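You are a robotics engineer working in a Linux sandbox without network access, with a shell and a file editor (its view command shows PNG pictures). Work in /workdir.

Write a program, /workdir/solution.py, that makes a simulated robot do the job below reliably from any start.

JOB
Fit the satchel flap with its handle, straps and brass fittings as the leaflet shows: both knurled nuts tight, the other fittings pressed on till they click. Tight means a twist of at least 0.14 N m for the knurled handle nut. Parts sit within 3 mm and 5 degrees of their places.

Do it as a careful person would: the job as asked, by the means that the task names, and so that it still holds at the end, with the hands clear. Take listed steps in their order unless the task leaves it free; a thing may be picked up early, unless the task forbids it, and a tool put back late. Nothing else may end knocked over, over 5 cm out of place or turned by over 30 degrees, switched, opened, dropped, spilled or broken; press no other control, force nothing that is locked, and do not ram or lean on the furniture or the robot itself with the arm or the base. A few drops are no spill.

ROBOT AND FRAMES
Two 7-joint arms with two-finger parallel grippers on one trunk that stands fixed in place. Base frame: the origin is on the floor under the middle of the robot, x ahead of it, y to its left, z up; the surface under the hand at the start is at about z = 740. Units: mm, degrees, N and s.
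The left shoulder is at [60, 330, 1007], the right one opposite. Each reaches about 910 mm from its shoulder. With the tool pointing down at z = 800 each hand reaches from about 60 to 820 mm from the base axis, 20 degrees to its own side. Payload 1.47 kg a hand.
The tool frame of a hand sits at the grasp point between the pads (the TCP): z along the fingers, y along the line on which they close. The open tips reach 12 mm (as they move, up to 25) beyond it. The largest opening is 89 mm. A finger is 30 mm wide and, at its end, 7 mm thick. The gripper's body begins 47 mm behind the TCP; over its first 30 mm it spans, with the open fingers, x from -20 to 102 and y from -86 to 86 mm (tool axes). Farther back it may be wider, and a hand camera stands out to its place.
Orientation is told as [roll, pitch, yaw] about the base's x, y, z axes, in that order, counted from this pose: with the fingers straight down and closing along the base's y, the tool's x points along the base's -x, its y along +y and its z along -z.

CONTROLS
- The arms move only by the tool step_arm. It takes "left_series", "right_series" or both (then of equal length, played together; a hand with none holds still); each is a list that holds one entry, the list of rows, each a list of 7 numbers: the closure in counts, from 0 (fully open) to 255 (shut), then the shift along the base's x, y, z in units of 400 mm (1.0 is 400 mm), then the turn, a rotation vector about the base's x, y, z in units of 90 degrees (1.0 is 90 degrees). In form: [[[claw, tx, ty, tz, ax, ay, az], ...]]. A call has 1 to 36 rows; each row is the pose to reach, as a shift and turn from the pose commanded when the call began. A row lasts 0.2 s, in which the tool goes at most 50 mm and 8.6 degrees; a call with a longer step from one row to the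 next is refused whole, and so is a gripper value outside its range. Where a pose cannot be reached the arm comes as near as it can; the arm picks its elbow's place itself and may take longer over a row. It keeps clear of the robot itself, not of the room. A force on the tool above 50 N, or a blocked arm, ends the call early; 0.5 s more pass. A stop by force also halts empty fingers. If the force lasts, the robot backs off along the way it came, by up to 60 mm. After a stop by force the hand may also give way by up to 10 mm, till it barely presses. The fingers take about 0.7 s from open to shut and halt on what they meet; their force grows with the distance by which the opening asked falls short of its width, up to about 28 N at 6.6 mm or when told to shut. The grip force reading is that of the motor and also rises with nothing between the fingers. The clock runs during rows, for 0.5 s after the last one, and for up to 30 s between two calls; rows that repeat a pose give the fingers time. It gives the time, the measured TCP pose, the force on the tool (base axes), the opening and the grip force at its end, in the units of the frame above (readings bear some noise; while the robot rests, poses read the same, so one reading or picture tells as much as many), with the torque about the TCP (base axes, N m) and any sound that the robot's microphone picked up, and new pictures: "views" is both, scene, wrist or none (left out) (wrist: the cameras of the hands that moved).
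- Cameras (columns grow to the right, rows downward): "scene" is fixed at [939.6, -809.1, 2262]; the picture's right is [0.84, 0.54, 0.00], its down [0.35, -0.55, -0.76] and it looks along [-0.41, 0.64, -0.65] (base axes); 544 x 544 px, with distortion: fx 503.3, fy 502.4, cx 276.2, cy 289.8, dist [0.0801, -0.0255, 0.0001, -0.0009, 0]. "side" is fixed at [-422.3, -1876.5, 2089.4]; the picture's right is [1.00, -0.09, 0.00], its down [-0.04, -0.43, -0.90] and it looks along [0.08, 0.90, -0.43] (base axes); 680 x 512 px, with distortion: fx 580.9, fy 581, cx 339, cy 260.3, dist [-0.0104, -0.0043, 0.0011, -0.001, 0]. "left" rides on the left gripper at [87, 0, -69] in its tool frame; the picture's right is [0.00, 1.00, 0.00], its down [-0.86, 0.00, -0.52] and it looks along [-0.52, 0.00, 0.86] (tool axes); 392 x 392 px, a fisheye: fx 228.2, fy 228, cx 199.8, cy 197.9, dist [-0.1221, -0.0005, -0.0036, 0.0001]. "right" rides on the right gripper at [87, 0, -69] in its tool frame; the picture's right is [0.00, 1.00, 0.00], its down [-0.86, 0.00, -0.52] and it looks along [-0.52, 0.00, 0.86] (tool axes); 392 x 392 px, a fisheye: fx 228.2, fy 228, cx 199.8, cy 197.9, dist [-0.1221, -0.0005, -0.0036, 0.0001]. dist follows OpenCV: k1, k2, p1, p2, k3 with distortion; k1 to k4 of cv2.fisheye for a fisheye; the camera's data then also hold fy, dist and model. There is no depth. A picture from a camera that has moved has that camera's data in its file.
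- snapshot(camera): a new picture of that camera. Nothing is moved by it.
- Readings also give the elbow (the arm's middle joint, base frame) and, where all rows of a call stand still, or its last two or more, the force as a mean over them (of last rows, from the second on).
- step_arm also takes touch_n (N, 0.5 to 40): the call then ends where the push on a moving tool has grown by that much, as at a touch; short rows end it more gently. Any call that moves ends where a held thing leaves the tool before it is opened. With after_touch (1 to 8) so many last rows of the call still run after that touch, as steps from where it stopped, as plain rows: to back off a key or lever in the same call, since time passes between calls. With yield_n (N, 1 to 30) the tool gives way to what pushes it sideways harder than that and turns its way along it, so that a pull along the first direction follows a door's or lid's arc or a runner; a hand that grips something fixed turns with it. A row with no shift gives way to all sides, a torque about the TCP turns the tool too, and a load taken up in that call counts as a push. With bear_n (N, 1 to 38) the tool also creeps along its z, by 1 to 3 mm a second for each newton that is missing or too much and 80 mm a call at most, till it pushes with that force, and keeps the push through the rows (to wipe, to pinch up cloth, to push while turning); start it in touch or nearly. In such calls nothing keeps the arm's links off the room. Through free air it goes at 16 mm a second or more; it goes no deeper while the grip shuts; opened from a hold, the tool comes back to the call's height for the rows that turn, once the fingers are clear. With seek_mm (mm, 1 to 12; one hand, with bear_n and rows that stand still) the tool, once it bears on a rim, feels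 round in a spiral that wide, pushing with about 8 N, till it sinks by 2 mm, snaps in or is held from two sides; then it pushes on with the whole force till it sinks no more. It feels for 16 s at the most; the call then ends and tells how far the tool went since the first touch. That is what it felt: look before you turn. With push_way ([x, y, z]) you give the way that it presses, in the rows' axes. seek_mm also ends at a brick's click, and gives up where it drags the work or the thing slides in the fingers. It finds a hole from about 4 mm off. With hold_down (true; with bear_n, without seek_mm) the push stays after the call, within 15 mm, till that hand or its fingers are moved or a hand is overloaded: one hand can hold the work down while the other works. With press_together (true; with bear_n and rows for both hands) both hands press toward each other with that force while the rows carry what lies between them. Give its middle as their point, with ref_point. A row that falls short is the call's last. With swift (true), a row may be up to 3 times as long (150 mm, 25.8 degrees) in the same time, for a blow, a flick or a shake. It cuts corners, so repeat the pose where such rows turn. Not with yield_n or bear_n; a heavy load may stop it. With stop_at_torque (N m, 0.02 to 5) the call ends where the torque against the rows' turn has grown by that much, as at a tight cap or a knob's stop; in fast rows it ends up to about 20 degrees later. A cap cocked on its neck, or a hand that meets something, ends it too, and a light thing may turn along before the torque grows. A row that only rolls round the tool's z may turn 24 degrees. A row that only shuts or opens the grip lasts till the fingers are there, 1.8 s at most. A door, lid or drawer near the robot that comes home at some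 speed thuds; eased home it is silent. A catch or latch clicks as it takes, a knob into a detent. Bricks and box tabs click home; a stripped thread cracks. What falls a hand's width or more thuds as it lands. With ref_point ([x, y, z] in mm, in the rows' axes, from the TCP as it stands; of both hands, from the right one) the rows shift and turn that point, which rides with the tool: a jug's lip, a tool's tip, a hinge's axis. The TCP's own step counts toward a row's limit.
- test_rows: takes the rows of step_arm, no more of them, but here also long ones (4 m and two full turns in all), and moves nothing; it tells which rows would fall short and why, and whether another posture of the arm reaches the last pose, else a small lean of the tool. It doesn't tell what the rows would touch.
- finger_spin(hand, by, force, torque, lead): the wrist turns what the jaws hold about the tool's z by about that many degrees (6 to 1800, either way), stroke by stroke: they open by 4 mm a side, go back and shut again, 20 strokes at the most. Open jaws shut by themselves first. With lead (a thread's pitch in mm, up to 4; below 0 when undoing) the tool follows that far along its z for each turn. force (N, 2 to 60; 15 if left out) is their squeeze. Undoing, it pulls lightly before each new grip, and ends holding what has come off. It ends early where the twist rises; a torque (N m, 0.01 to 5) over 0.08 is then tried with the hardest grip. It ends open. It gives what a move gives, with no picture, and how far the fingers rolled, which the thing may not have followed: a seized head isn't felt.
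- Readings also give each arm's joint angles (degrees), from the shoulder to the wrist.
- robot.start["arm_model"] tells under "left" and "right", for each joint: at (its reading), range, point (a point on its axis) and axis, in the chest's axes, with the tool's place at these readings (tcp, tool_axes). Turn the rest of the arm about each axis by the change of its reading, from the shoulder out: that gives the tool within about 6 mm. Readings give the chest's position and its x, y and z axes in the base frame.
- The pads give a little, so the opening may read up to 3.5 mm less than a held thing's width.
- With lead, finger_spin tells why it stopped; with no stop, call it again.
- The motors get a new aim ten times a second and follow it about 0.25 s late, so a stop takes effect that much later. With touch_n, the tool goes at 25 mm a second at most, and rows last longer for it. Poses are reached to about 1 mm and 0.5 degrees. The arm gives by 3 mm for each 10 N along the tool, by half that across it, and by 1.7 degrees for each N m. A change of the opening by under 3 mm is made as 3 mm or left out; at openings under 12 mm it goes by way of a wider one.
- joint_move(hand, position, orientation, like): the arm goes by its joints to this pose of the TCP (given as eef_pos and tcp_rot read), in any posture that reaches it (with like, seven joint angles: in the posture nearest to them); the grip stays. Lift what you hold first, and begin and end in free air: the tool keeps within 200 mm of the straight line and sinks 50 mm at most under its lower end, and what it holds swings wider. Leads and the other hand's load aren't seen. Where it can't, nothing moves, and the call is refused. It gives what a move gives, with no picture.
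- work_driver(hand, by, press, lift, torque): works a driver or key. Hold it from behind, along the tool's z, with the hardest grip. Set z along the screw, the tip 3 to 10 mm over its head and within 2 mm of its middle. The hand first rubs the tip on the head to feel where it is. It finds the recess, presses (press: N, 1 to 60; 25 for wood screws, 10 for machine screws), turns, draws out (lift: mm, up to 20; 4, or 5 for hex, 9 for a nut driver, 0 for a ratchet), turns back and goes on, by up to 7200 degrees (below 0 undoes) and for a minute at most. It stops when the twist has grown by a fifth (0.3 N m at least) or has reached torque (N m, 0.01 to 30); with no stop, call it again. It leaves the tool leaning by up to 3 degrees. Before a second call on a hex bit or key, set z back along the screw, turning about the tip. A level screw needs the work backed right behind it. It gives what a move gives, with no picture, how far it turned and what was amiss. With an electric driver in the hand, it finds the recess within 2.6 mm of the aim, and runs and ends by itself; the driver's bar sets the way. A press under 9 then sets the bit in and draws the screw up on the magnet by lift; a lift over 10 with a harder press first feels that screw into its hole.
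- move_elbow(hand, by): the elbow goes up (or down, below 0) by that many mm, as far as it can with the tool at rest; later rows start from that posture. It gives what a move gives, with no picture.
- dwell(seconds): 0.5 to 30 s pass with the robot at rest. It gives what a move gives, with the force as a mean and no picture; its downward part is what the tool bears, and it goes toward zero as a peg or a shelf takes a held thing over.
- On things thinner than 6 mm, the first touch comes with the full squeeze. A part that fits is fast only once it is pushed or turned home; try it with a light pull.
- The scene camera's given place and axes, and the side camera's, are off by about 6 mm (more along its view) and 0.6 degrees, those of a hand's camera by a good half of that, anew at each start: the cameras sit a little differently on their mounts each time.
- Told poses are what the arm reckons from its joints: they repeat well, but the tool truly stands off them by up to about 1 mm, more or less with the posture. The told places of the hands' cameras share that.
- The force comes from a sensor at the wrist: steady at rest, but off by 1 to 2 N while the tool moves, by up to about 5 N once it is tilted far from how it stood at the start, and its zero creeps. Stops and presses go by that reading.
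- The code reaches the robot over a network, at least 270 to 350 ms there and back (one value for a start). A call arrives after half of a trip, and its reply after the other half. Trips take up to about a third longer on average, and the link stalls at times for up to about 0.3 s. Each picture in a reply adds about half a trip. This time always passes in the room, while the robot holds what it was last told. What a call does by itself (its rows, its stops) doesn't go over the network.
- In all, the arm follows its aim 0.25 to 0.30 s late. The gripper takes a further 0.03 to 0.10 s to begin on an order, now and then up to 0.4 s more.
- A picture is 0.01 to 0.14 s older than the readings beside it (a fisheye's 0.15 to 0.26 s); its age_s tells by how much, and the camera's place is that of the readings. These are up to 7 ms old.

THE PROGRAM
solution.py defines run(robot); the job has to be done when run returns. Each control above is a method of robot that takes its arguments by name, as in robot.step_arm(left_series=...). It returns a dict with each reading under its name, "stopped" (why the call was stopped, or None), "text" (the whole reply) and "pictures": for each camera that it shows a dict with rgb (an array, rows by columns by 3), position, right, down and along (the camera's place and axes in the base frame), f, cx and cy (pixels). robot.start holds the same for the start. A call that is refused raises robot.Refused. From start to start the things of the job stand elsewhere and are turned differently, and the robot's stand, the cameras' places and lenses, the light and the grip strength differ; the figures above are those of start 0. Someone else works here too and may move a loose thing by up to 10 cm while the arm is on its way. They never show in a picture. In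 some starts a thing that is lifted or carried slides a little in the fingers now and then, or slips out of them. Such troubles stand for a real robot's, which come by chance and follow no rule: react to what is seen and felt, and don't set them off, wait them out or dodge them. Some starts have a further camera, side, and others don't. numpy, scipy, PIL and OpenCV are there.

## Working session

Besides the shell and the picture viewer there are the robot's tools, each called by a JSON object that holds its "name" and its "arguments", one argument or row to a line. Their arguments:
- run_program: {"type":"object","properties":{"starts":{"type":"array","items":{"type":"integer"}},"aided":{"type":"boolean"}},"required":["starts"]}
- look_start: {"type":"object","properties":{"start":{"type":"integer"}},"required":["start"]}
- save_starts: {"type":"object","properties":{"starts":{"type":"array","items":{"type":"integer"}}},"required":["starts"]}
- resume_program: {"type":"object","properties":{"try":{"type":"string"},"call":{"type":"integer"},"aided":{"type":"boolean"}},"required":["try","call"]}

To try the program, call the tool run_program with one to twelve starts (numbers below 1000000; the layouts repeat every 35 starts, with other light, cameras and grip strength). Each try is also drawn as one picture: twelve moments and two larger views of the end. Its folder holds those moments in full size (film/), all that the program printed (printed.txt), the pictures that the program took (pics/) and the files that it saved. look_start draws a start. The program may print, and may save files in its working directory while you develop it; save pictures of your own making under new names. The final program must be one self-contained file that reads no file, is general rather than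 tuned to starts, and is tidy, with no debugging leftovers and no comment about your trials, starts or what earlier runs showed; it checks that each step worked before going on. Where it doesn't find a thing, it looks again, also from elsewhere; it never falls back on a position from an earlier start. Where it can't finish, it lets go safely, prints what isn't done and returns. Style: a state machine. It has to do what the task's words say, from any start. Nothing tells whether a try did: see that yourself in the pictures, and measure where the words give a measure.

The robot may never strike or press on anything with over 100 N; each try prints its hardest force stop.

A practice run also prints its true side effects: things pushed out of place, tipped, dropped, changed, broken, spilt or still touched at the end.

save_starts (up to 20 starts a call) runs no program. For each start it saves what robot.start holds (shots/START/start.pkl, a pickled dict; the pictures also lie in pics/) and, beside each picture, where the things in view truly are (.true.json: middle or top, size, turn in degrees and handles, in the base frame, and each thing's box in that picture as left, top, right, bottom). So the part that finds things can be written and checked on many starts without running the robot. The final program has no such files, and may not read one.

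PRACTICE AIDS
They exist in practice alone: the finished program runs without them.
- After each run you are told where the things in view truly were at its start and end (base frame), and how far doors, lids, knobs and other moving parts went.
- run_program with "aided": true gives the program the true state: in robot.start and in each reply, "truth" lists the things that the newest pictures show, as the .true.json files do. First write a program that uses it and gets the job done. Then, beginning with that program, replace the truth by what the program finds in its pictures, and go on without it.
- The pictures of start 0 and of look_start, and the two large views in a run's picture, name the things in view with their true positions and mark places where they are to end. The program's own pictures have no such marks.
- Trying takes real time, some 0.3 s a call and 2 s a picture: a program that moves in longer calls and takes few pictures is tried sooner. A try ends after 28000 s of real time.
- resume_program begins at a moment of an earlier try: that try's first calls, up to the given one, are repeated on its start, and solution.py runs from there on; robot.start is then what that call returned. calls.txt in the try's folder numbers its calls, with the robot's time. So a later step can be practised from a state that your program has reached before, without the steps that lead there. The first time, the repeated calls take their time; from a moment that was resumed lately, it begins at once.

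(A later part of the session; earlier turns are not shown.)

```bash
cd /workdir; cat dev/p2_view.py dev/p3_find.py
```

```text
# ---------------------------------------------------------------- pictures

def tip_reach(opening):
    """How far the fingertips stand beyond the TCP."""
    return np.interp(opening, (0, 14, 26, 38, 50, 70, 89), (24.6, 25.0, 24.6, 23.8, 22.2, 18.0, 11.5))


def box_points(box, spacing):
    counts = [int(np.ceil(abs(b - a) / spacing)) + 1 for a, b in box]
    return np.array(list(itertools.product(*(np.linspace(a, b, n) for (a, b), n in zip(box, counts)))))


def finger_boxes(opening):
    """Boxes, in the tool's axes, around the fingertips, the fingers and their links."""
    tip, half = tip_reach(opening), opening / 2
    return [((-x, x), (side * max(half - inner, 0), side * (half + outer)), z) for side in (-1, 1)
            for x, inner, outer, z in ((15, 0, 7.5, (tip - 14, tip)), (15, 0, 15, (tip - 42, tip - 14)),
                                       (19, 2, 38, (-47, tip - 42)))]


def white_balance(rgb):
    """Gains that make the gripper's white body, at the foot of a hand camera's picture, grey."""
    rows, columns = rgb.shape[:2]
    white = np.median(rgb[int(0.91 * rows):int(0.97 * rows), int(0.38 * columns):int(0.64 * columns)], (0, 1))
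    return white.mean() / white


def ramp(value, zero, one):
    return np.clip((value - zero) / (one - zero), 0, 1)


def sample(image, uv, mode=cv2.INTER_LINEAR):
    flat = uv.reshape(-1, 2).astype(np.float32)
    count = len(flat)
    flat = np.pad(flat, ((0, 1024 - count % 1024), (0, 0))).reshape(-1, 1024, 2)
    values = cv2.remap(image, flat, None, mode)
    return values.reshape((-1,) + image.shape[2:])[:count].reshape(uv.shape[:-1] + image.shape[2:])


class View:
    """One picture of a hand camera."""
    ZOOM = 3

    def __init__(self, picture, arm):
        u, _, v = np.linalg.svd(np.array([picture['right'], picture['down'], picture['along']], float))
        self.told_axes, self.told_eye = u @ v, arm.read('eef_pos') + arm.axes @ CAMERA_IN_TOOL
        self.focus = np.array([picture['f'], picture['fy']], np.float32)
        self.middle = np.array([picture['cx'], picture['cy']], np.float32)
        self.dist = [float(k) for k in picture['dist']]
        self.stance = arm.stance
        self.remount(arm.mount)
        self.rgb = (picture['rgb'] * arm.balance).astype(np.float32)
        self.clear = np.zeros(self.rgb.shape[:2], np.uint8)
        cv2.circle(self.clear, tuple(int(c) for c in self.middle), int(0.87 * self.focus[0]), 1, -1)
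        self.clear[int(0.82 * len(self.clear)):] = 0
        for box in finger_boxes(arm.opening):
            self.hide(arm.read('eef_pos') + box_points(box, 10) @ arm.axes.T)
        self.clear = cv2.erode(self.clear, np.ones((3, 3), np.uint8))
        self.colours, self.slopes = colour_maps(self.rgb, self.clear), {}

    def remount(self, mount):
        """Applies the camera's offset from its told place: a shift and a turn in its own axes."""
        self.eye = self.told_eye + mount[:3] @ self.told_axes
        self.axes = turn(mount[3:]).T @ self.told_axes

    def project(self, points):
        c = (points - self.eye) @ self.axes.T
        r = np.hypot(c[..., 0], c[..., 1]) + 1e-9
        t = np.minimum(np.arctan2(r, c[..., 2]), 1.4)
        t2, k = t * t, self.dist
        scale = t * (1 + t2 * (k[0] + t2 * (k[1] + t2 * (k[2] + t2 * k[3])))) / r
        return c[..., :2] * scale[..., None] * self.focus + self.middle

    def hide(self, points):
        """Leaves out what lies behind the convex body through these points."""
        cv2.fillConvexPoly(self.clear, cv2.convexHull(self.project(points).round().astype(np.int32)), 0)

    def at(self, image, points):
        return sample(image, self.project(points))

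    def sees(self, points):
        return sample(self.clear, self.project(points), cv2.INTER_NEAREST) > 0

    def merit(self, points):
        """How well the picture shows level things at these points."""
        sight = self.eye - points
        return self.sees(points) * np.maximum(unit(sight)[..., 2], 0) ** 3 / np.linalg.norm(sight, axis=-1)

    def across(self, points, tangents):
        """Pixels of points on a line, and the line's normals in the picture."""
        uv = self.project(points)
        return uv, unit(self.project(points + 0.1 * tangents) - uv)[..., ::-1] * (1, -1)

    def edge_strength(self, uv, normals, blur):
        """How strongly the colour changes across the given directions."""
        if blur not in self.slopes:
            tone = cv2.GaussianBlur(np.log(self.rgb + 25), (0, 0), blur)
            grey = tone.mean(2, keepdims=True)
            tone = cv2.resize(grey + 1.6 * (tone - grey), None, fx=self.ZOOM, fy=self.ZOOM,
                              interpolation=cv2.INTER_LANCZOS4)
            gain = self.ZOOM * np.hypot(blur, 0.9) / 8
            self.slopes[blur] = [cv2.Sobel(tone, -1, 1 - k, k, scale=gain) for k in (0, 1)]
        at = (uv + 0.5) * self.ZOOM - 0.5
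        slope = sum(sample(self.slopes[blur][k], at) * normals[..., k:k + 1] for k in (0, 1))
        return np.linalg.norm(slope, axis=-1)


def colour_maps(rgb, clear):
    """For each colour, how likely each pixel has it, and a tint that drops by about one where it ends."""
    tone = np.log(cv2.GaussianBlur(rgb, (0, 0), 0.7) + 6)
    warm, gold = tone[..., 0] - tone[..., 1], tone[..., 1] - tone[..., 2]
    light = tone.mean(2) - np.log(np.median(rgb[clear > 0].mean(1)) + 6)
    grey = ramp(np.hypot(warm, gold), 0.4, 0.25)
    tan = cv2.GaussianBlur(np.minimum(warm - 0.6 * gold, 0.3 * gold), (0, 0), 0.8)
    maps = {'brass': (ramp(gold - warm, 0.3, 0.5) * ramp(gold, 0.4, 0.55), (gold - 0.7 * warm) / 0.3),
            'tan': (ramp(tan, 0.02, 0.06) * ramp(warm, 0.18, 0.28), tan / 0.05),
            'wood': (ramp(warm, 0.06, 0.12) * ramp(gold, 0.2, 0.3) * ramp(gold - warm, 0.45, 0.35), light),
            'red': (ramp(warm - gold, 0.15, 0.3) * ramp(warm, 0.25, 0.4), (warm - gold) / 0.3),
            'dark': (grey * ramp(light, 0.1, -0.15), -light / 0.3),
            'white': (grey * ramp(light, -0.5, -0.2), tone[..., 2] / 0.4),
            'card': (grey * ramp(light, 0.0, 0.25), -gold / 0.3),
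            'mat': (ramp(np.hypot(warm + 0.09, gold + 0.05), 0.22, 0.14), light)}
    return {name: np.dstack(pair).astype(np.float32) for name, pair in maps.items()}


# ---------------------------------------------------------------- finding things

def grid(low, high, spacing, z):
    """Points of a level patch; rows go with x, columns with y."""
    x, y = np.meshgrid(*(np.arange(a, b, spacing) for a, b in zip(low[:2], high[:2])), indexing='ij')
    return np.stack([x, y, np.full(x.shape, z)], -1)


def disc(radius):
    return cv2.getStructuringElement(cv2.MORPH_ELLIPSE, (2 * int(radius) + 1,) * 2)


def top_view(views, colour, points):
    """A colour's map at the points, each from the picture that shows it best; zero where none does."""
    best, found = np.zeros(points.shape[:-1]), np.zeros(points.shape[:-1] + (2,), np.float32)
    for view in views:
        merit = view.merit(points)
        found = np.where((merit > best)[..., None], view.at(view.colours[colour], points), found)
        best = np.maximum(best, merit)
    return found


def colour_scores(views, shape, poses, stride=1):
    """For each pose, the share of the shape's outline at which its colour ends."""
    merits = np.array([view.merit(poses[:, :3]) for view in views]) + 1e-9
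    if shape is LEAFLET:
        merits = np.array([local(poses, view.eye)[:, 0] < 40 for view in views]) * merits ** 0.2
    total, weight, shown = np.zeros((3, len(poses)))
    for view, merit in zip(views, merits):
        for some in np.array_split(np.flatnonzero(merit >= 0.6 * merits.max(0)), 1 + len(poses) // 4000):
            inner, beside, foot = np.moveaxis(carry(poses[some], shape.probes[::stride]), 2, 0)
            near = ((beside - inner) * (view.eye - inner)).sum(-1, keepdims=True) > 0
            inner, outer = view.project(inner), view.project(np.where(near, foot, beside))
            seen = sample(view.clear, inner, cv2.INTER_NEAREST) & sample(view.clear, outer, cv2.INTER_NEAREST)
            inner, outer = (sample(view.colours[shape.colour], uv) for uv in (inner, outer))
            fits = seen * inner[..., 0] * np.clip(inner[..., 1] - outer[..., 1], 0, 1)
            total[some] += merit[some] * fits.sum(1)
            weight[some] += merit[some] * seen.sum(1)
            shown[some] = np.maximum(shown[some], seen.mean(1))
    return total / (weight + 1e-12) * ramp(shown, 0.1, 0.5)


def spot(views, shape, low, high, z, most, allowed=None, yaws=None):
    """Rough poses within a patch at which the shape's colour and outline show, the best first."""
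    points = grid(low, high, shape.grain, z)
    likely, tint = cv2.split(top_view(views, shape.colour, points + shape.probes[0, 0, 2] * UP))
    breadth = np.ptp(shape.corners, axis=0).min()
    stands_out = cv2.morphologyEx(tint, cv2.MORPH_TOPHAT, disc((breadth / 2 + 8) / shape.grain)) > 0.4
    seeds = points[cv2.dilate(np.uint8((likely > 0.5) & stands_out), disc(shape.hollow / shape.grain)) > 0]
    if allowed:
        seeds = seeds[allowed(seeds)]
    if yaws is None:
        yaws = np.arange(0, 180 if shape.period else 1, min(np.degrees(1.5 * shape.grain / shape.radius), 10))
    poses = np.hstack([np.repeat(seeds, len(yaws), 0), np.tile(yaws, len(seeds))[:, None]])
    if not len(poses):
        return []
    if len(poses) > 6000:
        poses = poses[np.argsort(-colour_scores(views, shape, poses, 1 + len(shape.probes) // 12))[:6000]]
    scores, found = colour_scores(views, shape, poses), []
    poses, scores = poses[scores > 0.3], scores[scores > 0.3]
    while len(poses) and len(found) < most:
        pose = poses[scores.argmax()]
        alike = shape.covers(pose, poses, shape.grain) | (apart(pose, poses) < 0.3 * shape.radius)
        top = alike & (scores > 0.95 * scores.max()) & (np.abs(poses[:, 3] - pose[3]) < 12)
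        found.append(poses[top].mean(0))
        poses, scores = poses[~alike], scores[~alike]
    return found


def edge_scores(views, shape, poses, blur, centre):
    """For each pose near the centre one, the mean evidence for the shape's edges."""
    total, count = np.zeros(len(poses)), 0
    for view in views:
        points, tangents = shape.edges(local(centre, view.eye))
        shown = view.sees(carry(centre, points))
        points, tangents = points[shown], carry((0, 0, 0, centre[3]), tangents[shown])
        _, normals = view.across(carry(centre, points), tangents)
        strength = view.edge_strength(view.project(carry(poses, points)), normals, blur)
        total, count = total + (strength / (strength + 0.25)).sum(1), count + len(points)
    return total / max(count, 10)


def fit_edges(views, shape, pose, reach):
    """The pose within reach (x, y, z, yaw, in its own axes) at which the edges fit best, and their score."""
    pose, score = np.array(pose, float), 0.0
    reach = np.array(reach, float) * (1, 1, 1, shape.period > 0)
    step = np.array([1.0, 1.0, 1.0, np.degrees(1.0 / shape.radius)])
    for blur, shrink in ((1.2, 1.0), (0.6, 0.4), (0.6, 0.16), (0.6, 0.06)):
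        counts = np.ceil(reach / (step * shrink) - 1e-6).astype(int)
        moves = np.array(list(itertools.product(*(range(-n, n + 1) for n in counts)))) * step * shrink
        poses = np.column_stack([carry(pose, moves[:, :3]), pose[3] + moves[:, 3]])
        scores = edge_scores(views, shape, poses, blur, pose)
        pose, score = poses[scores.argmax()], scores.max()
        reach = np.minimum(reach, 1.2 * step * shrink)
    return pose, score


def best_views(views, point):
    merits = np.array([view.merit(point[:3]) for view in views])
    return [views[k] for k in np.argsort(-merits)[:2] if merits[k] >= 0.7 * merits.max()]


def spill(view, shape, pose):
    """The share of a band around a brass part that is brass too, as it is around a piece of something larger."""
    points, tangents, _, high = shape.rims[0]
    band = carry(pose, points + 7 * np.cross(tangents, UP) + high / 2 * UP)
    seen = view.sees(band)
    return (shape.colour == 'brass') * view.at(view.colours['brass'], band)[seen, 0].sum() / max(seen.sum(), 1)


def judge(views, shape, pose):
    """A rough pose made exact, with a score for how well colour and edges agree with it."""
    views, options = best_views(views, pose), []
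    for flip in (0, 180) if shape.period == 360 else (0,):
        middle = (shape.rims[0][0].max(0) + shape.rims[0][0].min(0)) * (flip > 0)
        start = compose(pose, np.append(middle, flip))
        fitted, edges = fit_edges(views, shape, start, (5, 3, 0, np.degrees(3 / shape.radius)))
        colour = colour_scores(views, shape, fitted[None])[0] ** 0.5 * (1 - 1.3 * spill(views[0], shape, fitted))
        options.append((edges * colour, fitted))
    return max(options, key=lambda option: option[0])


def stitches_in(view, flap, reach):
    """Which points of the flap's stitch line show within reach of where they are expected, and their pixels."""
    points, tangents = carry(flap, STITCHES[0] + STITCH_HEIGHT * UP), carry((0, 0, 0, flap[3]), STITCHES[1])
    normals, offsets = np.cross(tangents, UP), np.arange(-reach - 2, reach + 2.01, 0.2)
    patch = (points[:, None, None] + offsets[:, None, None] * normals[:, None, None]
             + np.linspace(-2, 2, 7)[:, None] * tangents[:, None, None])
    profile = view.at(np.log(view.rgb[..., 1] + 10), patch).mean(-1)
    ridge = profile[:, 10:-10] - np.maximum(profile[:, :-20], profile[:, 20:])
    bulge = profile[:, 10:-10] - (profile[:, :-20] + profile[:, 20:]) / 2
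    offsets, peak = offsets[10:-10], ridge.argmax(1)[:, None]
    weights = np.clip(bulge - 0.4 * np.take_along_axis(bulge, peak, 1), 0, None) + 1e-9
    weights *= np.abs(offsets - offsets[peak]) < 1.1
    found = points + normals * (weights @ offsets / weights.sum(1))[:, None]
    shown = view.sees(points) & (unit(view.eye - points)[:, 2] > 0.45)
    return shown & (ridge.max(1) > 0.12) & (np.abs(offsets[peak[:, 0]]) < reach - 0.3), view.project(found)


def fit_stitches(views, flap, doubt, mount=None, reaches=(6, 3, 2)):
    """The flap's pose from its stitch line, starting from one that is off by about doubt (x, y, z, yaw).
    Given a mount, the camera's mount is fitted too. Also tells how many points of the line agree."""
    start = np.r_[flap, () if mount is None else mount]
    spread = np.r_[doubt, () if mount is None else (4, 4, 4, 0.4, 0.4, 0.4)]

    def misses(guess):
        found = []
        for view, (shown, pixels) in zip(views, sightings):
            if mount is not None:
                view.remount(guess[4:])
            uv, normals = view.across(carry(guess[:4], STITCHES[0][shown] + STITCH_HEIGHT * UP),
                                      carry((0, 0, 0, guess[3]), STITCHES[1][shown]))
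            found.append(((pixels[shown] - uv) * normals).sum(1))
        return np.concatenate(found)

    guess = start
    for reach in reaches:
        sightings = [stitches_in(view, guess[:4], reach) for view in views]
        guess = least_squares(lambda g: np.r_[misses(g), 0.5 * (g - start) / spread], guess,
                              loss='soft_l1', f_scale=0.3, x_scale=spread, max_nfev=25).x
        agreeing = int((np.abs(misses(guess)) < 0.6).sum())
    return guess[:4], guess[4:], agreeing
```

```bash
cd /workdir; cat dev/p5_arm.py dev/p6_bench.py
```

```text
# ---------------------------------------------------------------- the arms

class Arm:
    """One arm with its gripper and camera. It keeps track of the pose last commanded."""
    SPAN = 643.0        # greatest distance from the shoulder to the wrist
    FOLD = 413.0        # least distance from the wrist to where the elbow begins to stick out backward
    SPRING = 0.2        # how far the hand gives outward for each newton that it presses down with
    SWING = 164.0       # greatest angle between the camera's side and the way out from the shoulder

    def __init__(self, robot, hand):
        self.robot, self.hand, self.reply = robot, hand, robot.start
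        self.side = -1 if hand == 'left' else 1
        self.shoulder = np.array(robot.start['chest position']) + (60, -330 * self.side, 0)
        self.closure, self.mount, self.clicks = 0.0, np.zeros(6), 0
        self.balance = white_balance(robot.start['pictures'][hand]['rgb'])
        self.take_stock()

    def read(self, name):
        return np.array(self.reply[f'{self.hand}_{name}'], float)

    @property
    def axes(self):
        return Rotation.from_euler('xyz', self.read('tcp_rot'), degrees=True).as_matrix() * (-1, 1, -1)

    @property
    def stance(self):
        x = self.axes[:, 0]
        return self.unwound(np.r_[self.read('eef_pos'), bearing(x), np.degrees(np.arcsin(x[2]))])

    @property
    def opening(self):
        return float(self.read('gripper_width'))

    def take_stock(self):
        self.aim, self.aim_axes, self.samples = self.read('eef_pos'), self.axes, 1

    def outward(self, point):
        return bearing(np.asarray(point, float)[..., :3] - self.shoulder)

    def unwound(self, stance):
        """The same stance, its facing counted so that the wrist need not pass its limit."""
        stance = np.array(stance, float)
        stance[..., 3] = self.outward(stance) + wrap(stance[..., 3] - self.outward(stance))
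        return stance

    def wrist(self, stances):
        """The wrist's places, counted from the shoulder."""
        return np.asarray(stances)[..., :3] - 247 * tool_axes(stances)[..., 2] - self.shoulder

    def slack(self, stances):
        """By how much the arm could reach farther; below zero where it cannot take the stance."""
        link = self.wrist(stances)
        axial = (link * tool_axes(stances)[..., 2]).sum(-1)
        radial = np.sqrt(np.maximum((link * link).sum(-1) - axial ** 2, 0))
        return self.SPAN - np.hypot(radial - 76, axial)

    def ease(self, stances):
        """By how much the hand could come nearer before the elbow swings out behind the robot."""
        link = self.wrist(stances)
        return np.hypot(apart(link, (0, 0)) + 51, link[..., 2] - 293) - self.FOLD

    def winding(self, stances):
        return np.abs(wrap(stances[..., 3] - self.outward(stances)))

    def within_reach(self, stances, spare=1.0):
        """The stances, moved toward the shoulder or away from it as far as it takes to reach them."""
        stances = np.array(stances, float)
        for _ in range(4):
            shift = np.minimum(self.slack(stances) - spare, 0) - np.minimum(self.ease(stances), 0)
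            stances[..., :3] += heading(self.outward(stances)) * shift[..., None]
        return stances

    def spread(self, stances, step, swing=8.0):
        """The way through the stances, cut into steps no longer than given."""
        stances, way = self.unwound(stances), []
        for a, b in zip(stances, stances[1:]):
            count = max(np.linalg.norm((b - a)[:3]) / step, np.hypot(*(b - a)[3:]) / swing, 1)
            way.append(np.linspace(a, b, int(np.ceil(count)) + 1)[1:])
        return np.vstack(way)

    def send(self, rows, **options):
        """Plays rows of shifts and turns from the commanded pose; tells why they were stopped, if so."""
        series = [[self.closure] + [float(v) for v in np.r_[row[:3] / 400, row[3:] / 90]] for row in rows]
        self.reply = self.robot.step_arm(**{self.hand + '_series': [series]}, **options)
        self.aim, self.aim_axes = self.aim + rows[-1][:3], turn(rows[-1][3:]) @ self.aim_axes
        miss = self.read('eef_pos') - self.aim
        if self.reply['stopped'] or 'bear_n' in options or np.linalg.norm(miss) > 4:
            self.take_stock()
        elif np.linalg.norm(self.read('ft_force')) < 2.5 and np.abs(rows[-1]).max() > 1.5:
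            self.samples += 1
            self.aim = self.aim + miss / self.samples
            self.aim_axes = turn(rotvec_of(self.axes @ self.aim_axes.T) / self.samples) @ self.aim_axes
        self.clicks += any(line.startswith('heard') and ('snap' in line or 'click' in line)
                           for line in self.reply['text'].splitlines())
        if 'left the tool' in (self.reply['stopped'] or ''):
            raise Trouble('the part slipped out of the fingers')
        return self.reply['stopped']

    def follow(self, stances, step=40.0, swing=8.0, rest=0, **options):
        """Goes through the stances; tells why it was stopped on the way, if so."""
        way = self.spread(np.vstack([self.stance, stances]), step, swing)
        way = np.vstack([way] + [way[-1:]] * rest)
        parts = np.array_split(way, int(np.ceil(len(way) / min(170 // swing, 36))))
        for part in parts:
            rows = np.hstack([part[:, :3] - self.aim, rotvec_of(tool_axes(part) @ self.aim_axes.T)])
            asked = {name: value for name, value in options.items() if name != 'views' or part is parts[-1]}
            if self.send(rows, **asked):
                break
        return self.reply['stopped']

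    def go(self, stances, **options):
        """Goes through the stances, and makes sure that it got there."""
        goal = np.atleast_2d(stances)[-1]
        for way in (stances, goal):
            if self.follow(way, **options):
                raise Trouble(self.reply['stopped'])
            miss = self.stance - self.unwound(goal)
            if np.linalg.norm(miss[:3]) < 2 and np.abs(miss[3:]).max() < 2:
                return
            self.take_stock()
        raise Trouble(f'the {self.hand} arm fell short of its aim')

    def roll(self, angle, per_row, **options):
        """Turns about the fingers, anticlockwise seen from above; tells why it was stopped, if so."""
        angles = np.linspace(0, angle, int(np.ceil(abs(angle) / per_row)) + 1)[1:, None]
        return self.send(np.hstack([np.zeros((len(angles), 3)), -angles * self.aim_axes[:, 2]]), **options)

    def ask_opening(self, width):
        self.closure = float(np.clip(255 * (1 - width / 89), 0, 255))

    def grip(self, width):
        self.ask_opening(width)
        self.send(np.zeros((1, 6)))

    def bear(self, force, before):
        """Goes from pushing down with one force to another. The arm gives outward under a load,
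        so it draws inward by as much."""
        inward = -self.SPRING * (force - before) * heading(self.outward(self.stance))
        self.send(np.tile(np.r_[inward, 0, 0, 0], (5, 1)), bear_n=force, push_way=[0, 0, -1])
        note('  bear', force, self.stance.round(1), self.read('ft_force'), self.clicks)

    def feel_for_hole(self):
        self.send(np.zeros((6, 6)), bear_n=8, seek_mm=4, push_way=[0, 0, -1])

    @property
    def leaning(self):
        """Whether the elbow has wandered from its posture, which leans it away from the robot's flank."""
        way = self.outward(self.stance)
        swivel = -self.side * (self.read('joint angles')[2] + 0.17 * (self.stance[3] - way) + 0.45 * way)
        return not -28 < swivel < 6

    def straighten(self, stance):
        """Goes by the joints to an upright stance in free air, with the elbow above the hand."""
        way = float(self.outward(stance))
        self.reply = self.robot.joint_move(
            hand=self.hand, position=[float(v) for v in stance[:3]], orientation=[0, 0, float(wrap(stance[3] + 180))],
            like=[self.side * (way - 6), 4, self.side * 6, 102, 0, 74, -self.side * float(wrap(stance[3] - way))])
        self.take_stock()
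        if self.reply['stopped']:
            raise Trouble(self.reply['stopped'])

    def view(self):
        """The picture of the last reply, or a new one."""
        if self.hand not in self.reply.get('pictures', {}):
            self.reply = {**self.reply, **self.robot.snapshot(camera=self.hand)}
        return View(self.reply['pictures'][self.hand], self)


# ---------------------------------------------------------------- the bench

class Thing:
    """A loose part, with the pose in which it was last seen or left. A stray one may not lie flat."""

    def __init__(self, shape, pose, score=1.0):
        self.shape, self.pose, self.score, self.stray = shape, np.array(pose, float), score, False


@functools.cache
def tool_points(opening):
    """Points all over the hand, its camera and the wrist, in the tool's axes."""
    knuckles = 42 + opening / 2
    bulky = [((-20, 20), (-knuckles, knuckles), (-77, -47)), ((-30, 30), (-62, 62), (-150, -60)),
             ((30, 104), (-18, 18), (-90, -50)), ((-50, -30), (-25, 25), (-105, -62))]
    points = [box_points(box, 4 if box[2][0] > -20 else 9) for box in finger_boxes(opening)]
    points += [box_points(box, 14) for box in bulky] + [box_points(((-45, 45), (-45, 45), (-290, -150)), 30)]
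    return np.vstack(points)


def underside(shape):
    return box_points((*zip(shape.corners.min(0), shape.corners.max(0)), (0, 0)), 4)


class Bench:
    """What stands on the bench, and where."""
    CELL = 2.0
    CLUTTER = 45.0      # height allowed for what is seen but not known
    FLOOR = 20.0        # height allowed everywhere for low things that may have been moved
    ON_FLAP = 7.0       # height at which parts that have strayed onto the flap are looked for

    def __init__(self, flap):
        self.flap, self.leaflets, self.racks = flap, [], []
        self.loose, self.fitted, self.suspects = [], [], []
        self.low, self.high = flap[:2] - (400, 720), flap[:2] + (420, 520)
        self.points = grid(self.low, self.high, self.CELL, TABLE)
        self.slopes = self.clutter = self.inside = self.mat = np.zeros(self.points.shape[:2], np.float32)

    def at(self, chart, points):
        cells = np.rint((points[..., :2] - self.low) / self.CELL).astype(int)
        return chart[np.clip(cells[..., 0], 0, chart.shape[0] - 1), np.clip(cells[..., 1], 0, chart.shape[1] - 1)]

    def pose_of(self, place):
        return compose(self.flap, np.array(place.pose, float))

    def standing(self, without=None):
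        """Shapes and poses of all the known things but the leaflets."""
        return ([(FLAP, self.flap)] + [(RACK, pose) for pose in self.racks]
                + [(place.shape, self.pose_of(place)) for place in self.fitted]
                + [(thing.shape, thing.pose) for thing in self.loose if thing is not without])

    def heights(self, margin, without=None):
        """A chart of heights above the table, everything widened by margin."""
        chart = self.clutter * self.CLUTTER
        tops = [(pose[2] + high - TABLE, carry(pose, np.pad(outline, ((0, 0), (0, 1)))))
                for shape, pose in self.standing(without) for outline, high in shape.bulk]
        for high, outline in sorted(tops, key=lambda top: top[0]):
            cells = np.rint((outline[:, 1::-1] - self.low[::-1]) / self.CELL * 8).astype(np.int32)
            cv2.fillConvexPoly(chart, cells, float(high), shift=3)
        return cv2.dilate(chart, disc(margin / self.CELL))

    def headroom(self, chart, stances, in_tool=None, held=None):
        """For each stance, how far points of the tool, or of what it holds, stay above a chart."""
        if held is None:
            points = stances[:, None, :3] + in_tool @ np.swapaxes(tool_axes(stances), 1, 2)
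        else:
            points = carry(stances[:, :4], held)
        return (points[..., 2] - TABLE - self.at(chart, points)).min(1)

    def shade(self, view):
        """Leaves the leaflets, and what they hide, out of a picture."""
        across, up = np.linspace(-214, 214, 11), np.linspace(-2, LEAFLET_SIZE[1] + 4, 9)
        for leaflet in self.leaflets:
            face = carry(leaflet, on_leaflet(across[:, None], up))
            for i, j in np.ndindex(len(across) - 1, len(up) - 1):
                view.hide(face[i:i + 2, j:j + 2].reshape(-1, 3))
        return view

    def find_leaflets(self, views):
        poses = spot(views, LEAFLET, self.flap[:2] + (0, -1000), self.flap[:2] + (340, 250), TABLE, 4,
                     yaws=np.arange(-24, 25, 2.0))
        self.leaflets = [pose for pose in poses if colour_scores(views, LEAFLET, pose[None])[0] > 0.8]
        self.slopes = np.full(self.slopes.shape, -100.0, np.float32)
        for leaflet in self.leaflets:
            depth, across, _ = np.moveaxis(local(leaflet, self.points), -1, 0)
            face = np.minimum((depth + 12) * np.tan(np.radians(LEAFLET_SLOPE)), LEAFLET.height + 10)
            self.slopes = np.maximum(self.slopes, np.where(LEAFLET.covers(leaflet, self.points, 12), face, -100))

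    def find_top(self, views):
        """Charts the distance from the bench's front edge, and its bare mats; tells where other things show."""
        wood = top_view(views, 'wood', self.points)[..., 0] > 0.5
        grey, light = cv2.split(top_view(views, 'mat', self.points))
        front = median_filter(wood.argmax(0), 401, mode='reflect')
        self.inside = self.CELL * (np.arange(len(wood))[:, None] - front)
        self.mat = (grey > 0.5) & (self.inside > 0)
        self.mat &= np.abs(light - np.median(light[self.mat])) < 0.4
        return ~self.mat & ~wood & (self.inside > 8) & np.any([view.sees(self.points) for view in views], 0)

    def unfitted(self, view, colour):
        """A picture without the fitted parts of a colour, which could be taken for loose ones."""
        view = copy.copy(view)
        view.clear = view.clear.copy()
        for place in self.fitted:
            for outline, high in place.shape.bulk if place.shape.colour == colour else ():
                wider = np.pad(outline + 2.5 * unit(outline - outline.mean(0)), ((0, 0), (0, 1)))
                view.hide(carry(self.pose_of(place), np.vstack([wider, wider + high * UP])))
        return view

    def may_lie(self, shape, points):
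        """Whether a part may lie at these points of the table's, the flap's or the racks' height."""
        rise = points[..., 2] - TABLE
        level = np.where(rise == self.ON_FLAP, FLAP.covers(self.flap, points, 5),
                         ~FLAP.covers(self.flap, points, -5) & ((rise == 0) | (shape in RACKED)))
        return level & (self.at(self.inside, points) > 0.25 * shape.radius - 9)

    def search(self, views, shape, low, high, most):
        """Things of this shape that show within a patch of the bench."""
        views = [self.unfitted(view, shape.colour) for view in views]
        patches = [(low, high, TABLE + rise) for rise in (0, RACK.height)[:1 + (shape in RACKED)]]
        patches.append((np.maximum(low[:2], self.flap[:2] - 180), np.minimum(high[:2], self.flap[:2] + 180),
                        TABLE + self.ON_FLAP))
        found = [judge(views, shape, pose) for patch in patches if (patch[1] - patch[0])[:2].min() > 20
                 for pose in spot(views, shape, *patch, most, functools.partial(self.may_lie, shape))]
        return [Thing(shape, pose, score) for score, pose in found if score > shape.sure]

    def credit(self, views, match):
        """How far a match is to be believed."""
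        shape, pose = match.shape, match.pose
        seen = np.any([view.sees(carry(pose, shape.probes[:, 0])) for view in views], 0).mean()
        racked = pose[2] > TABLE + 10 and (not self.racks or any(RACK.covers(rack, pose, 30) for rack in self.racks))
        return match.score * seen + 0.08 * racked - 0.2 * any(apart(pose, suspect) < 25 for suspect in self.suspects)

    def clashes(self, match, without=None):
        return any(thing.shape.covers(thing.pose, match.pose, 3) for thing in self.loose if thing is not without)

    def recognise(self, view, thing):
        """Takes a part's pose from a picture, where it was or within a hand's breadth; tells whether it showed."""
        shape, before = thing.shape, thing.pose
        score, pose = judge([self.unfitted(view, shape.colour)], shape, before)
        found = [Thing(shape, pose, score)] * int(score > shape.sure)
        if score < shape.sure + 0.12 or thing.stray:
            found += self.search([view], shape, before - 140, before + 140, 10)
        found = [match for match in found if not self.clashes(match, thing)]
        if found:
            thing.pose = max(found, key=functools.partial(self.credit, [view])).pose
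            thing.pose[3] = before[3] + (wrap(thing.pose[3] - before[3], shape.period) if shape.period else 0)
            thing.stray |= thing.pose[2] == TABLE + self.ON_FLAP
        return bool(found)

    def find_parts(self, views, places):
        """Lists the parts for these places afresh, and charts what else lies about."""
        strange, self.loose = self.find_top(views), []
        for shape in LARGEST_FIRST:
            wanted = sum(place.shape is shape for place in places)
            found = self.search(views, shape, self.low + 60, self.high - 60, 3 + 5 * wanted) if wanted else []
            for match in sorted(found, key=functools.partial(self.credit, views), reverse=True):
                if wanted and not self.clashes(match):
                    match.stray = match.pose[2] == TABLE + self.ON_FLAP
                    self.loose.append(match)
                    wanted -= 1
        self.racks = self.racks or [np.r_[thing.pose[:2], TABLE, thing.pose[3]] for thing in self.loose
                                    if thing.pose[2] > TABLE + 10]
        self.clutter = np.zeros_like(self.clutter)
        strange &= (self.heights(16) == 0) & (self.slopes < 0)
        self.clutter = np.float32(cv2.morphologyEx(np.uint8(strange), cv2.MORPH_OPEN, disc(2)))
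```

```bash
cd /workdir; cat dev/p7_plan.py dev/z_dev.py dev/mk.sh dev/lg.sh dev/dv.py dev/sv.py
```

```text
# ---------------------------------------------------------------- planning

# How the fingers take a part: side is the tool's facing less the part's yaw, shift how far off its grip.
Grasp = namedtuple('Grasp', 'side pitch shift', defaults=(0.0, 0.0))
# What an arm does with a part: it brings it to the pose goal, on its place or, as a ferry, on a bare mat.
Move = namedtuple('Move', 'cost arm grasp goal ferry')
NEVER = 1e6


def holding(shape, poses, grasp):
    """The stances in which the fingers hold a part; pitched fingers hold it near their lower corner."""
    poses = np.asarray(poses, float)
    facing = poses[..., 3] + shape.grip[3] + grasp.side
    behind = np.interp(grasp.pitch, (0, 10, 20, 45, 55), (15, 7, 3.5, 0, -1)) - grasp.shift
    corner = carry(poses, shape.grip[:3]) - behind * heading(facing)
    return stance_for(corner, (-15, 0, tip_reach(shape.width)), facing, grasp.pitch)


def drawn_back(stances, by):
    stances = np.array(stances, float)
    stances[..., :3] -= by * tool_axes(stances)[..., 2]
    return stances


def open_for(shape):
    return round(shape.width + 12)


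def turned(pose, angles):
    return pose + np.outer(angles, (0, 0, 0, 1))


class Planner:
    """Finds grasps and ways for one part, among the things now on the bench. After setbacks it varies its choice."""

    def __init__(self, bench, thing=None, setbacks=0):
        self.bench, self.thing, self.setbacks = bench, thing, setbacks
        self.bare, self.tight, self.wide = (bench.heights(margin, thing) for margin in (0, 2, 8))
        self.perched = bool(thing and thing.stray
                            and bench.at(self.tight, carry(thing.pose, underside(thing.shape))).any())

    def cost(self, arm, stances, opening):
        """How awkward the stances are; NEVER for those that the arm cannot take."""
        above = drawn_back(stances, 60)
        slack = np.min([arm.slack(stances) - 3, arm.slack(above), arm.ease(above)], 0)
        costs = np.full(len(stances), NEVER)
        able = np.flatnonzero((slack > 1) & (arm.winding(stances) < arm.SWING))
        tight, wide, leaflets = (self.bench.headroom(chart, stances[able], tool_points(opening))
                                 for chart in (self.tight, self.wide, self.bench.slopes))
        costs[able] = (NEVER * (leaflets < 0) + 15 * np.clip(-tight, 0, 20) + np.clip(-wide, 0, 15)
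                       + np.clip(12 - slack[able], 0, None) + np.clip(25 - leaflets, 0, None)
                       + (arm.winding(stances[able]) / 80) ** 4)
        return costs

    def taking(self, grasp):
        """The stances for taking the part where it lies. Around a stray one the fingers go as deep as they can."""
        shape, pose = self.thing.shape, self.thing.pose
        if not self.thing.stray:
            return holding(shape, pose, grasp)
        stances = np.atleast_2d(holding(shape, np.r_[pose[:2], TABLE, pose[3]], grasp))
        room = np.min([self.bench.headroom(self.bare, stances, tool_points(opening))
                       for opening in (round(shape.width) + 3, open_for(shape))], 0)
        return raised(stances, np.clip(0.5 - room, 0, None)).reshape(np.shape(grasp.side) + (5,))

    def takings(self, arm, pitch, shift=0.0):
        """The grasps from all sides of the part, each with its cost."""
        shape = self.thing.shape
        stances = self.taking(Grasp(shape.sides, pitch, shift))
        costs = self.cost(arm, stances, open_for(shape)) + 5 * abs(shift) / shape.span
        costs += 8 * self.setbacks * np.random.default_rng(self.setbacks + round(abs(shift))).random(len(costs))
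        if self.thing.stray:
            level = holding(shape, np.r_[self.thing.pose[:2], TABLE, self.thing.pose[3]], Grasp(shape.sides, pitch, shift))
            under = carry(self.thing.pose, shape.grip[:3]) + shift * (shape.span > 10) * heading(stances[:, 3])
            costs += 10 * np.clip(stances[:, 2] - level[:, 2] - self.bench.at(self.bare, under), 0, None)
        return [(cost, Grasp(side, pitch, shift)) for cost, side in zip(costs, shape.sides)]

    def direct(self, arm, target):
        """The best way to take the part straight to its place, or None."""
        shape, moves = self.thing.shape, []
        goals = turned(target, np.arange(0, 360, shape.period or 15))
        for pitch in (0, 5, 10) if shape in LEATHER else (0, 15, 20) if shape is CAP else (0,):
            for taking, grasp in sorted(self.takings(arm, pitch))[:2]:
                costs = self.cost(arm, holding(shape, goals, grasp), open_for(shape) - 4)
                moves.append(Move(taking + costs.min() + pitch, arm, grasp, goals[costs.argmin()], False))
        best = min(moves, key=lambda move: move.cost)
        return best if best.cost < NEVER else None

    def ferry(self, arms, target):
        """The best way to bring the part to where the first arm can take it to its place, or None."""
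        ways = [(pitch, 0.0) for pitch in (0, 10, 20, 28, 35, 42, 49, 55)]
        if self.thing.stray:
            ways += [(0, share * self.thing.shape.span) for share in (-1, -0.6, -0.3, 0.3, 0.6, 1)]
        takings = [(cost + 1.5 * grasp.pitch + 12 * rank, rank, grasp) for rank, arm in enumerate(arms)
                   for way in ways for cost, grasp in self.takings(arm, *way)]
        for cost, rank, grasp in sorted(takings)[:8]:
            goal = self.free_spot(arms[rank], grasp, arms[0], target) if cost < NEVER else None
            if goal is not None:
                return Move(cost, arms[rank], grasp, goal, True)
        return None

    def free_spot(self, arm, grasp, fitter, target):
        """A pose on a bare mat in which arm can leave the part, for fitter to take it to its place; or None."""
        bench, shape = self.bench, self.thing.shape
        taken = np.float32(cv2.dilate(np.uint8(~bench.mat | (self.wide > 0)), disc(2)))
        spots = bench.points[::7, ::7][taken[::7, ::7] == 0]
        footprint = np.vstack([underside(shape), carry(shape.grip, box_points(
            ((-18, 18), (-shape.width / 2 - 16, shape.width / 2 + 16), (0, 0)), 6))]) * (1, 1, 0)
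        options = []
        for yaw in np.arange(0, 360, 20.0):
            poses = np.column_stack([spots, np.full(len(spots), yaw)])
            stances = holding(shape, poses, grasp)
            able = (arm.slack(stances) > 15) & (arm.winding(stances) < 150) & (arm.ease(drawn_back(stances, 60)) > 5)
            able &= fitter.slack(holding(shape, poses, Grasp(0))) > 25
            able[able] = bench.at(taken, carry(poses[able], footprint)).max(1) == 0
            costs = apart(poses, self.thing.pose) + 0.6 * arm.winding(stances)
            options += [(costs[k], poses[k], stances[k]) for k in np.flatnonzero(able)]
        later = copy.copy(self)
        for _, pose, stance in sorted(options, key=lambda option: option[0])[8 * self.setbacks:][:400:4]:
            later.thing = Thing(shape, pose)
            if self.cost(arm, stance[None], open_for(shape))[0] < 30 and later.direct(fitter, target):
                return pose
        return None

    def stroke(self, arm, target):
        """The widest run of facings, from high to low, through which the fingers can turn a nut."""
        facings = arm.outward(target) + np.arange(150, -151, -5.0)
        stances = holding(NUT, target, Grasp(facings - target[3]))
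        free = self.bench.headroom(self.bench.slopes, stances, tool_points(open_for(NUT))) > 4
        runs = np.split(np.arange(len(free)), np.flatnonzero(np.diff(free)) + 1)
        run = max((run for run in runs if free[run[0]]), key=len, default=[0])
        run = run[max(0, len(run) // 2 - 17):][:35]
        return facings[run[0]], facings[run[-1]]

    def route(self, arm, goal, hold=None):
        """A way to the goal, or to a stance above it, on which hand and load clear everything."""
        chart = np.maximum(np.maximum(self.bench.heights(5, self.thing if hold is not None else None),
                                      self.bench.slopes), self.bench.FLOOR)
        hand, start, options = tool_points(int(np.ceil(arm.opening))), arm.stance, []

        def lifted(way):
            room = self.bench.headroom(chart, way, hand) - (15 if hold is None else 7)
            if hold is not None:
                load = carry(hold, underside(self.thing.shape))
                room = np.minimum(room, self.bench.headroom(chart, way, held=load) - 7)
            return way[:, 2] - np.minimum(room, 0)

        for detour in (0, 70, 150, 250):
            back = np.array([-detour, 0, 0, 0, 0])
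            way = arm.within_reach(np.vstack([start, arm.spread([start, start + back, goal + back, goal], 10, 2.6)]))
            for _ in range(2):
                way[:, 2] = maximum_filter1d(lifted(way), 7)
                way = arm.within_reach(way)
            climb = np.abs(np.diff(np.r_[start[2], way[:, 2], goal[2]])).sum()
            overboard = hold is not None and self.bench.at(self.bench.inside, way).min() < 30
            options.append((len(way) + climb / 2.5 + detour * overboard, way))
            if climb < abs(goal[2] - start[2]) + 80:
                break
        way = min(options, key=lambda option: option[0])[1]
        end = arm.within_reach(np.r_[goal[:2], lifted(goal[None]), goal[3:]])
        return np.vstack([way[:1], way[:1], way[3::3], way[-1:], end])


import pickle, time, os, glob, zlib, io, traceback
np.set_printoptions(suppress=True, linewidth=200)
LOG = open('log.txt', 'w'); KEEP = []; JOB = [None]; T0 = time.time(); CHARTS = {}
SHAPES = {s.name: s for s in LARGEST_FIRST + (FLAP, RACK, LEAFLET)}
def note(*a): print(*a, file=LOG, flush=True)
_view = Arm.view
def view(self):
    v = _view(self); j = JOB[0]
    k = dict(pic=self.reply['pictures'][self.hand], tcp=self.read('eef_pos'), axes=self.axes, opening=self.opening, mount=self.mount.copy(), balance=self.balance,
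             state=j.now, hand=self.hand, truth=self.reply.get('truth'), hold=None if j.hold is None else j.hold.copy(), flap=j.bench and j.bench.flap.copy(),
             thing=j.thing and (j.thing.shape.name, j.thing.pose.copy()), place=len(PLACES) - len(j.todo), leaflets=j.bench and j.bench.leaflets, call=j.robot.n)
    pickle.dump(k, open('views.pkl', 'ab')); KEEP.append(0); v.index = len(KEEP) - 1
    T = [t for t in k['truth'] or [] if j.thing and t['name'] == j.thing.shape.name]
    c = T and (j.held_pose() if j.hold is not None else j.thing.pose)
    t = T and min(T, key=lambda t: apart(t['centre'], c))
    if T and apart(t['centre'], c) < 150:
        note(f'  view {v.index} true', (np.array(t['centre'][:2]) - c[:2]).round(1), 'z', t['foot_top_z'][0], round(c[2], 1), 'yaw', t['yaw'], round(wrap(c[3]), 1), 'tilt', t['tilt'])
    else: note(f'  view {v.index}')
    return v
Arm.view = view
class Counted:
    def __init__(s, robot): s.r = robot; s.n = 0; s.t = 0
    def __getattr__(s, name):
        f = getattr(s.r, name)
        if name in ('start', 'Refused'): return f
        def g(*a, **k):
            o = f(*a, **k); s.n += 1; s.t = o.get('time', s.t)
            extra = [l for l in o['text'].splitlines() if l.startswith(('heard', 'stopped', 'hardest', 'seek', 'felt')) and 'changed by as much' not in l and 'torque grew' not in l]
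            if extra: note('   !', s.n, extra)
            if 'left_joint angles' in o: print(s.n, JOB[0].now, *o['left_joint angles'], *o['right_joint angles'], file=open('joints.txt', 'a'))
            return o
        return g
def fk(q, M):
    R = np.eye(3); t = np.zeros(3); P = []; A = []
    for k in range(7):
        p = np.array(M['point'][k]); a = np.array(M['axis'][k]); P.append(R @ p + t); A.append(R @ a)
        r = turn(a * (q[k] - M['at'][k])); t = R @ (p - r @ p) + t; R = R @ r
    c = np.array([0, 0, 1007.]); return R @ M['tcp'] + t + c, R @ np.array(M['tool_axes']).T, np.array(P) + c, np.array(A)
_send = Arm.send; MODEL = pickle.load(open('/workdir/shots/18/start.pkl', 'rb'))['arm_model']['left']
def send(self, rows, **o):
    j = JOB[0]
    if self.hand == 'left' and j.bench and np.abs(rows[-1]).max() > 20:
        q = self.read('joint angles'); f = j.bench.flap; worst = (999,)
        for row in rows:
            for it in range(2):
                p, R, P, A = fk(q, MODEL); J = np.vstack([np.cross(A, p - P).T / 1000, A.T])
                e = np.r_[(self.aim + row[:3] - p) / 1000, np.radians(rotvec_of(turn(row[3:]) @ self.aim_axes @ R.T))]
                q = q + np.degrees(J.T @ np.linalg.solve(J @ J.T + 1e-6 * np.eye(6), e))
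            c = P[3] + A[3] * 105; d = np.array([c[0] - (f[0] - 550), f[1] + 270 - c[1]])
            worst = min(worst, (round((np.linalg.norm(np.maximum(d, 0)) if d.max() > 0 else d.max()) - 35), q[:3].round().tolist(), p.round().tolist()))
        if worst[0] < 25: note('   GAP', j.robot.n + 1, *worst)
    return _send(self, rows, **o)
Arm.send = send
class Pk(pickle.Pickler):
    def persistent_id(s, o):
        if isinstance(o, Shape): return ('shape', o.name)
        if isinstance(o, Arm): return ('arm', o.hand)
        if isinstance(o, State): return ('state', o.name)
        if isinstance(o, (Place, Move, Grasp)): return (type(o).__name__, tuple(o))
        if isinstance(o, (Thing, Bench)): return (type(o).__name__, id(o), dict(o.__dict__))
        if isinstance(o, np.ndarray) and o.size > 50000:
            if id(o) not in CHARTS:
                CHARTS[id(o)] = (o, f'{os.getcwd()}/chart{len(CHARTS)}.npz'); np.savez_compressed(CHARTS[id(o)][1], a=o)
            return ('chart', os.path.basename(CHARTS[id(o)][1]))
def snapshot(j, name):
    d = {k: v for k, v in j.__dict__.items() if k not in ('robot', 'views')}
    arms = [{k: v for k, v in a.__dict__.items() if k not in ('robot', 'reply')} for a in (j.left, j.right)]
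    b = io.BytesIO(); Pk(b).dump((name, d, arms)); pickle.dump((j.robot.n, b.getvalue()), open('snaps.pkl', 'ab'))
def restore(j, run, call):
    seen = {}
    class Un(pickle.Unpickler):
        def persistent_load(s, p):
            if p[0] == 'shape': return SHAPES[p[1]]
            if p[0] == 'arm': return getattr(j, p[1])
            if p[0] == 'state': return State[p[1]]
            if p[0] == 'chart': return np.load(f'/workdir/runs/{run}/{p[1]}')['a']
            if p[0] in ('Place', 'Move', 'Grasp'): return globals()[p[0]](*p[1])
            o = seen.setdefault(p[1], object.__new__(globals()[p[0]])); o.__dict__.update(p[2]); return o
    f = open(f'/workdir/runs/{run}/snaps.pkl', 'rb'); got = None
    while True:
        try: n, b = pickle.load(f)
        except EOFError: break
        if n == call: got = b
    name, d, arms = Un(io.BytesIO(got)).load(); j.__dict__.update(d)
    for a, v in zip((j.left, j.right), arms): a.__dict__.update(v)
    j.robot.n = call
    return name
def wrap_state(name):
    f = getattr(Job, name)
    def g(self):
        self.now = name; note(f'{name.upper()} call {self.robot.n} t {self.robot.t:.0f} real {time.time()-T0:.0f}', self.thing.shape.name if self.thing else '')
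        snapshot(self, name)
        try: r = f(self)
        except Exception as e:
            note('   TROUBLE', repr(e) if isinstance(e, Trouble) else traceback.format_exc()); raise
        if name == 'list_parts': note('  parts', ' '.join(f'{t.shape.name.split()[-1]}({t.pose[0]:.0f},{t.pose[1]:.0f},{t.pose[2]:.0f}):{t.score:.2f}' for t in self.bench.loose), self.bench.flap.round(1), self.left.mount.round(2))
        if name == 'approach' and self.move and self.thing: note('  move', round(self.move.cost), self.move.arm.hand, *np.round(self.move.grasp), 'ferry' if self.move.ferry else '', self.move.goal.round(), self.thing.pose.round(1), 'J', self.arm.read('joint angles')[:3].round())
        return r
    setattr(Job, name, g)
for s_ in State:
    if s_ is not State.END: wrap_state(s_.name.lower())
def run(robot):
    global white_balance
    resumed = robot.start['time'] > 0.5
    if resumed:
        white_balance = lambda rgb: None
        robot.start['pictures'] = {'left': {'rgb': 0}, 'right': {'rgb': 0}}
    j = JOB[0] = Job(Counted(robot)); j.now = ''
    if resumed:
        robot.start['pictures'] = {}
        first = restore(j, *RESUME)
        if 'experiment' in globals(): return experiment(j)
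        j.prepare = lambda: State[first.upper()]
    import cProfile, pstats
    pr = cProfile.Profile(time.process_time); pr.runcall(j.run); pstats.Stats(pr, stream=open('prof.txt', 'w')).sort_stats('cumtime').print_stats(45)
    note('END', j.robot.n, j.robot.t, round(time.time() - T0), 'todo', len(j.todo))
#!/bin/bash
# mk.sh [run call [experiment file]]
cd /workdir; cat dev/p[0-9]_*.py dev/z_dev.py > solution.py
[ -n "$1" ] && echo "RESUME = ('$1', $2)" >> solution.py
[ -n "$3" ] && cat $3 >> solution.py
python3 -m py_compile solution.py && rm -rf __pycache__
#!/bin/bash
# lg.sh run-dir-suffix [full]
d=$(ls -d /workdir/runs/$1* | tail -1); echo "== $d"; cat $d/printed.txt | uniq -c | head -30
if [ -n "$2" ]; then grep -v -E '^(CHOOSE|PICK|VERIFY|SEAT|SNAP|SCREW|stroke|  view [0-9]*$|  flap)' $d/log.txt | sed 's/ real [0-9]*//; s/  */ /g; s/; the commanded pose is now the measured one//' | cut -c1-170
else grep -E 'TROUBLE|GAP|^END|Error|^tight|ferry|mount|^seek|press False|!.*(stopped|thud|crack)' $d/log.txt | grep -v 'sank and bears' | sed 's/ real [0-9]*//; s/  */ /g; s/; the commanded pose is now the measured one//' | cut -c1-170; fi
import sys; sys.path.insert(0,"/workdir/dev")
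import glob,json,pickle,time
import numpy as np
from PIL import Image
np.set_printoptions(suppress=True,linewidth=170,precision=2)
exec(''.join(open(f).read() for f in sorted(glob.glob('/workdir/dev/p[0-9]_*.py'))))
class FakeArm:
    def __init__(s,k,balance,mount):
        s.k=k; s.axes=k['axes']; s.opening=k['opening']; s.balance=balance; s.mount=np.array(mount,float)
        x=s.axes[:,0]; s.stance=np.r_[k['tcp'],bearing(x),np.degrees(np.arcsin(x[2]))]
    def read(s,n): return s.k['tcp']
def mk(k,balance,mount=np.zeros(6)): return View(k['pic'],FakeArm(k,balance,mount))
def survey(run):
    K=pickle.load(open(f'/workdir/runs/{run}/survey.pkl','rb')); b=white_balance(K[0]['pic']['rgb'])
    return [mk(k,b) for k in K[2:]]
def draw(v,items,zoom=4,box=None,gain=1.3,mask=True):
    im=np.clip(v.rgb*gain,0,255)
    if mask: im[v.clear==0]+=np.array([0,30,60])
    im=cv2.resize(np.clip(im,0,255).astype(np.uint8),None,fx=zoom,fy=zoom,interpolation=cv2.INTER_CUBIC)
    al=[]
    for sh,pose in items:
        P=sh.edges(local(pose,v.eye))[0] if sh.rims else sh.probes[:,:2].reshape(-1,3)
        uv=(v.project(carry(pose,P))+.5)*zoom-.5; al.append(uv)
        for u in uv: cv2.circle(im,(int(round(u[0]*8)),int(round(u[1]*8))),6,(0,255,255),-1,cv2.LINE_AA,3)
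    if isinstance(box,str):
        al=np.vstack(al); a=np.clip(al.min(0)-8*zoom,0,None).astype(int); b=(al.max(0)+8*zoom).astype(int); im=im[a[1]:b[1],a[0]:b[0]]
    elif box is not None: im=im[box[1]*zoom:box[3]*zoom,box[0]*zoom:box[2]*zoom]
    return im
def sheet(ims,width=1900,out='/tmp/a.png'):
    rows=[[]];w=0
    for i in ims:
        if i.size==0: continue
        if i.shape[1]>width: i=i[:,:width]
        if w+i.shape[1]>width: rows.append([]);w=0
        rows[-1].append(i);w+=i.shape[1]+3
    o=[]
    for r in rows:
        H=max(i.shape[0] for i in r); a=np.hstack([np.pad(i,((0,H-i.shape[0]+3),(0,3),(0,0))) for i in r]); o.append(a)
    W=max(a.shape[1] for a in o)
    Image.fromarray(np.vstack([np.pad(a,((0,0),(0,W-a.shape[1]),(0,0))) for a in o])).save(out)
def load(run):
    d=sorted(glob.glob(f'/workdir/runs/{run}*'))[-1]; K=[]
    with open(d+'/views.pkl','rb') as f:
        while True:
            try: K.append(pickle.load(f))
            except EOFError: break
    return K
def vk(k,mount=None): return mk(k,k['balance'],k['mount'] if mount is None else mount)
SH={s.name:s for s in LARGEST_FIRST}
exec(open('/workdir/dev/prep.py').read().split("if __name__")[0])
def prep27(run):
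    K=load(run); m=[k for k in K if k['state'] in ('find','approach')][0]
    V=[vk(k,m['mount']) for k in K if k['state']=='survey']
    return V,m['flap']
def bench_for(s):
    V,fp=prep27(f'027_start{s}') if s in (4,5) else prep(s)
    if s not in (4,5): V=V[:-4]
    b=Bench(fp); b.find_leaflets(V); V=[b.shade(v) for v in V]; b.find_top(V)
    return V,b
```

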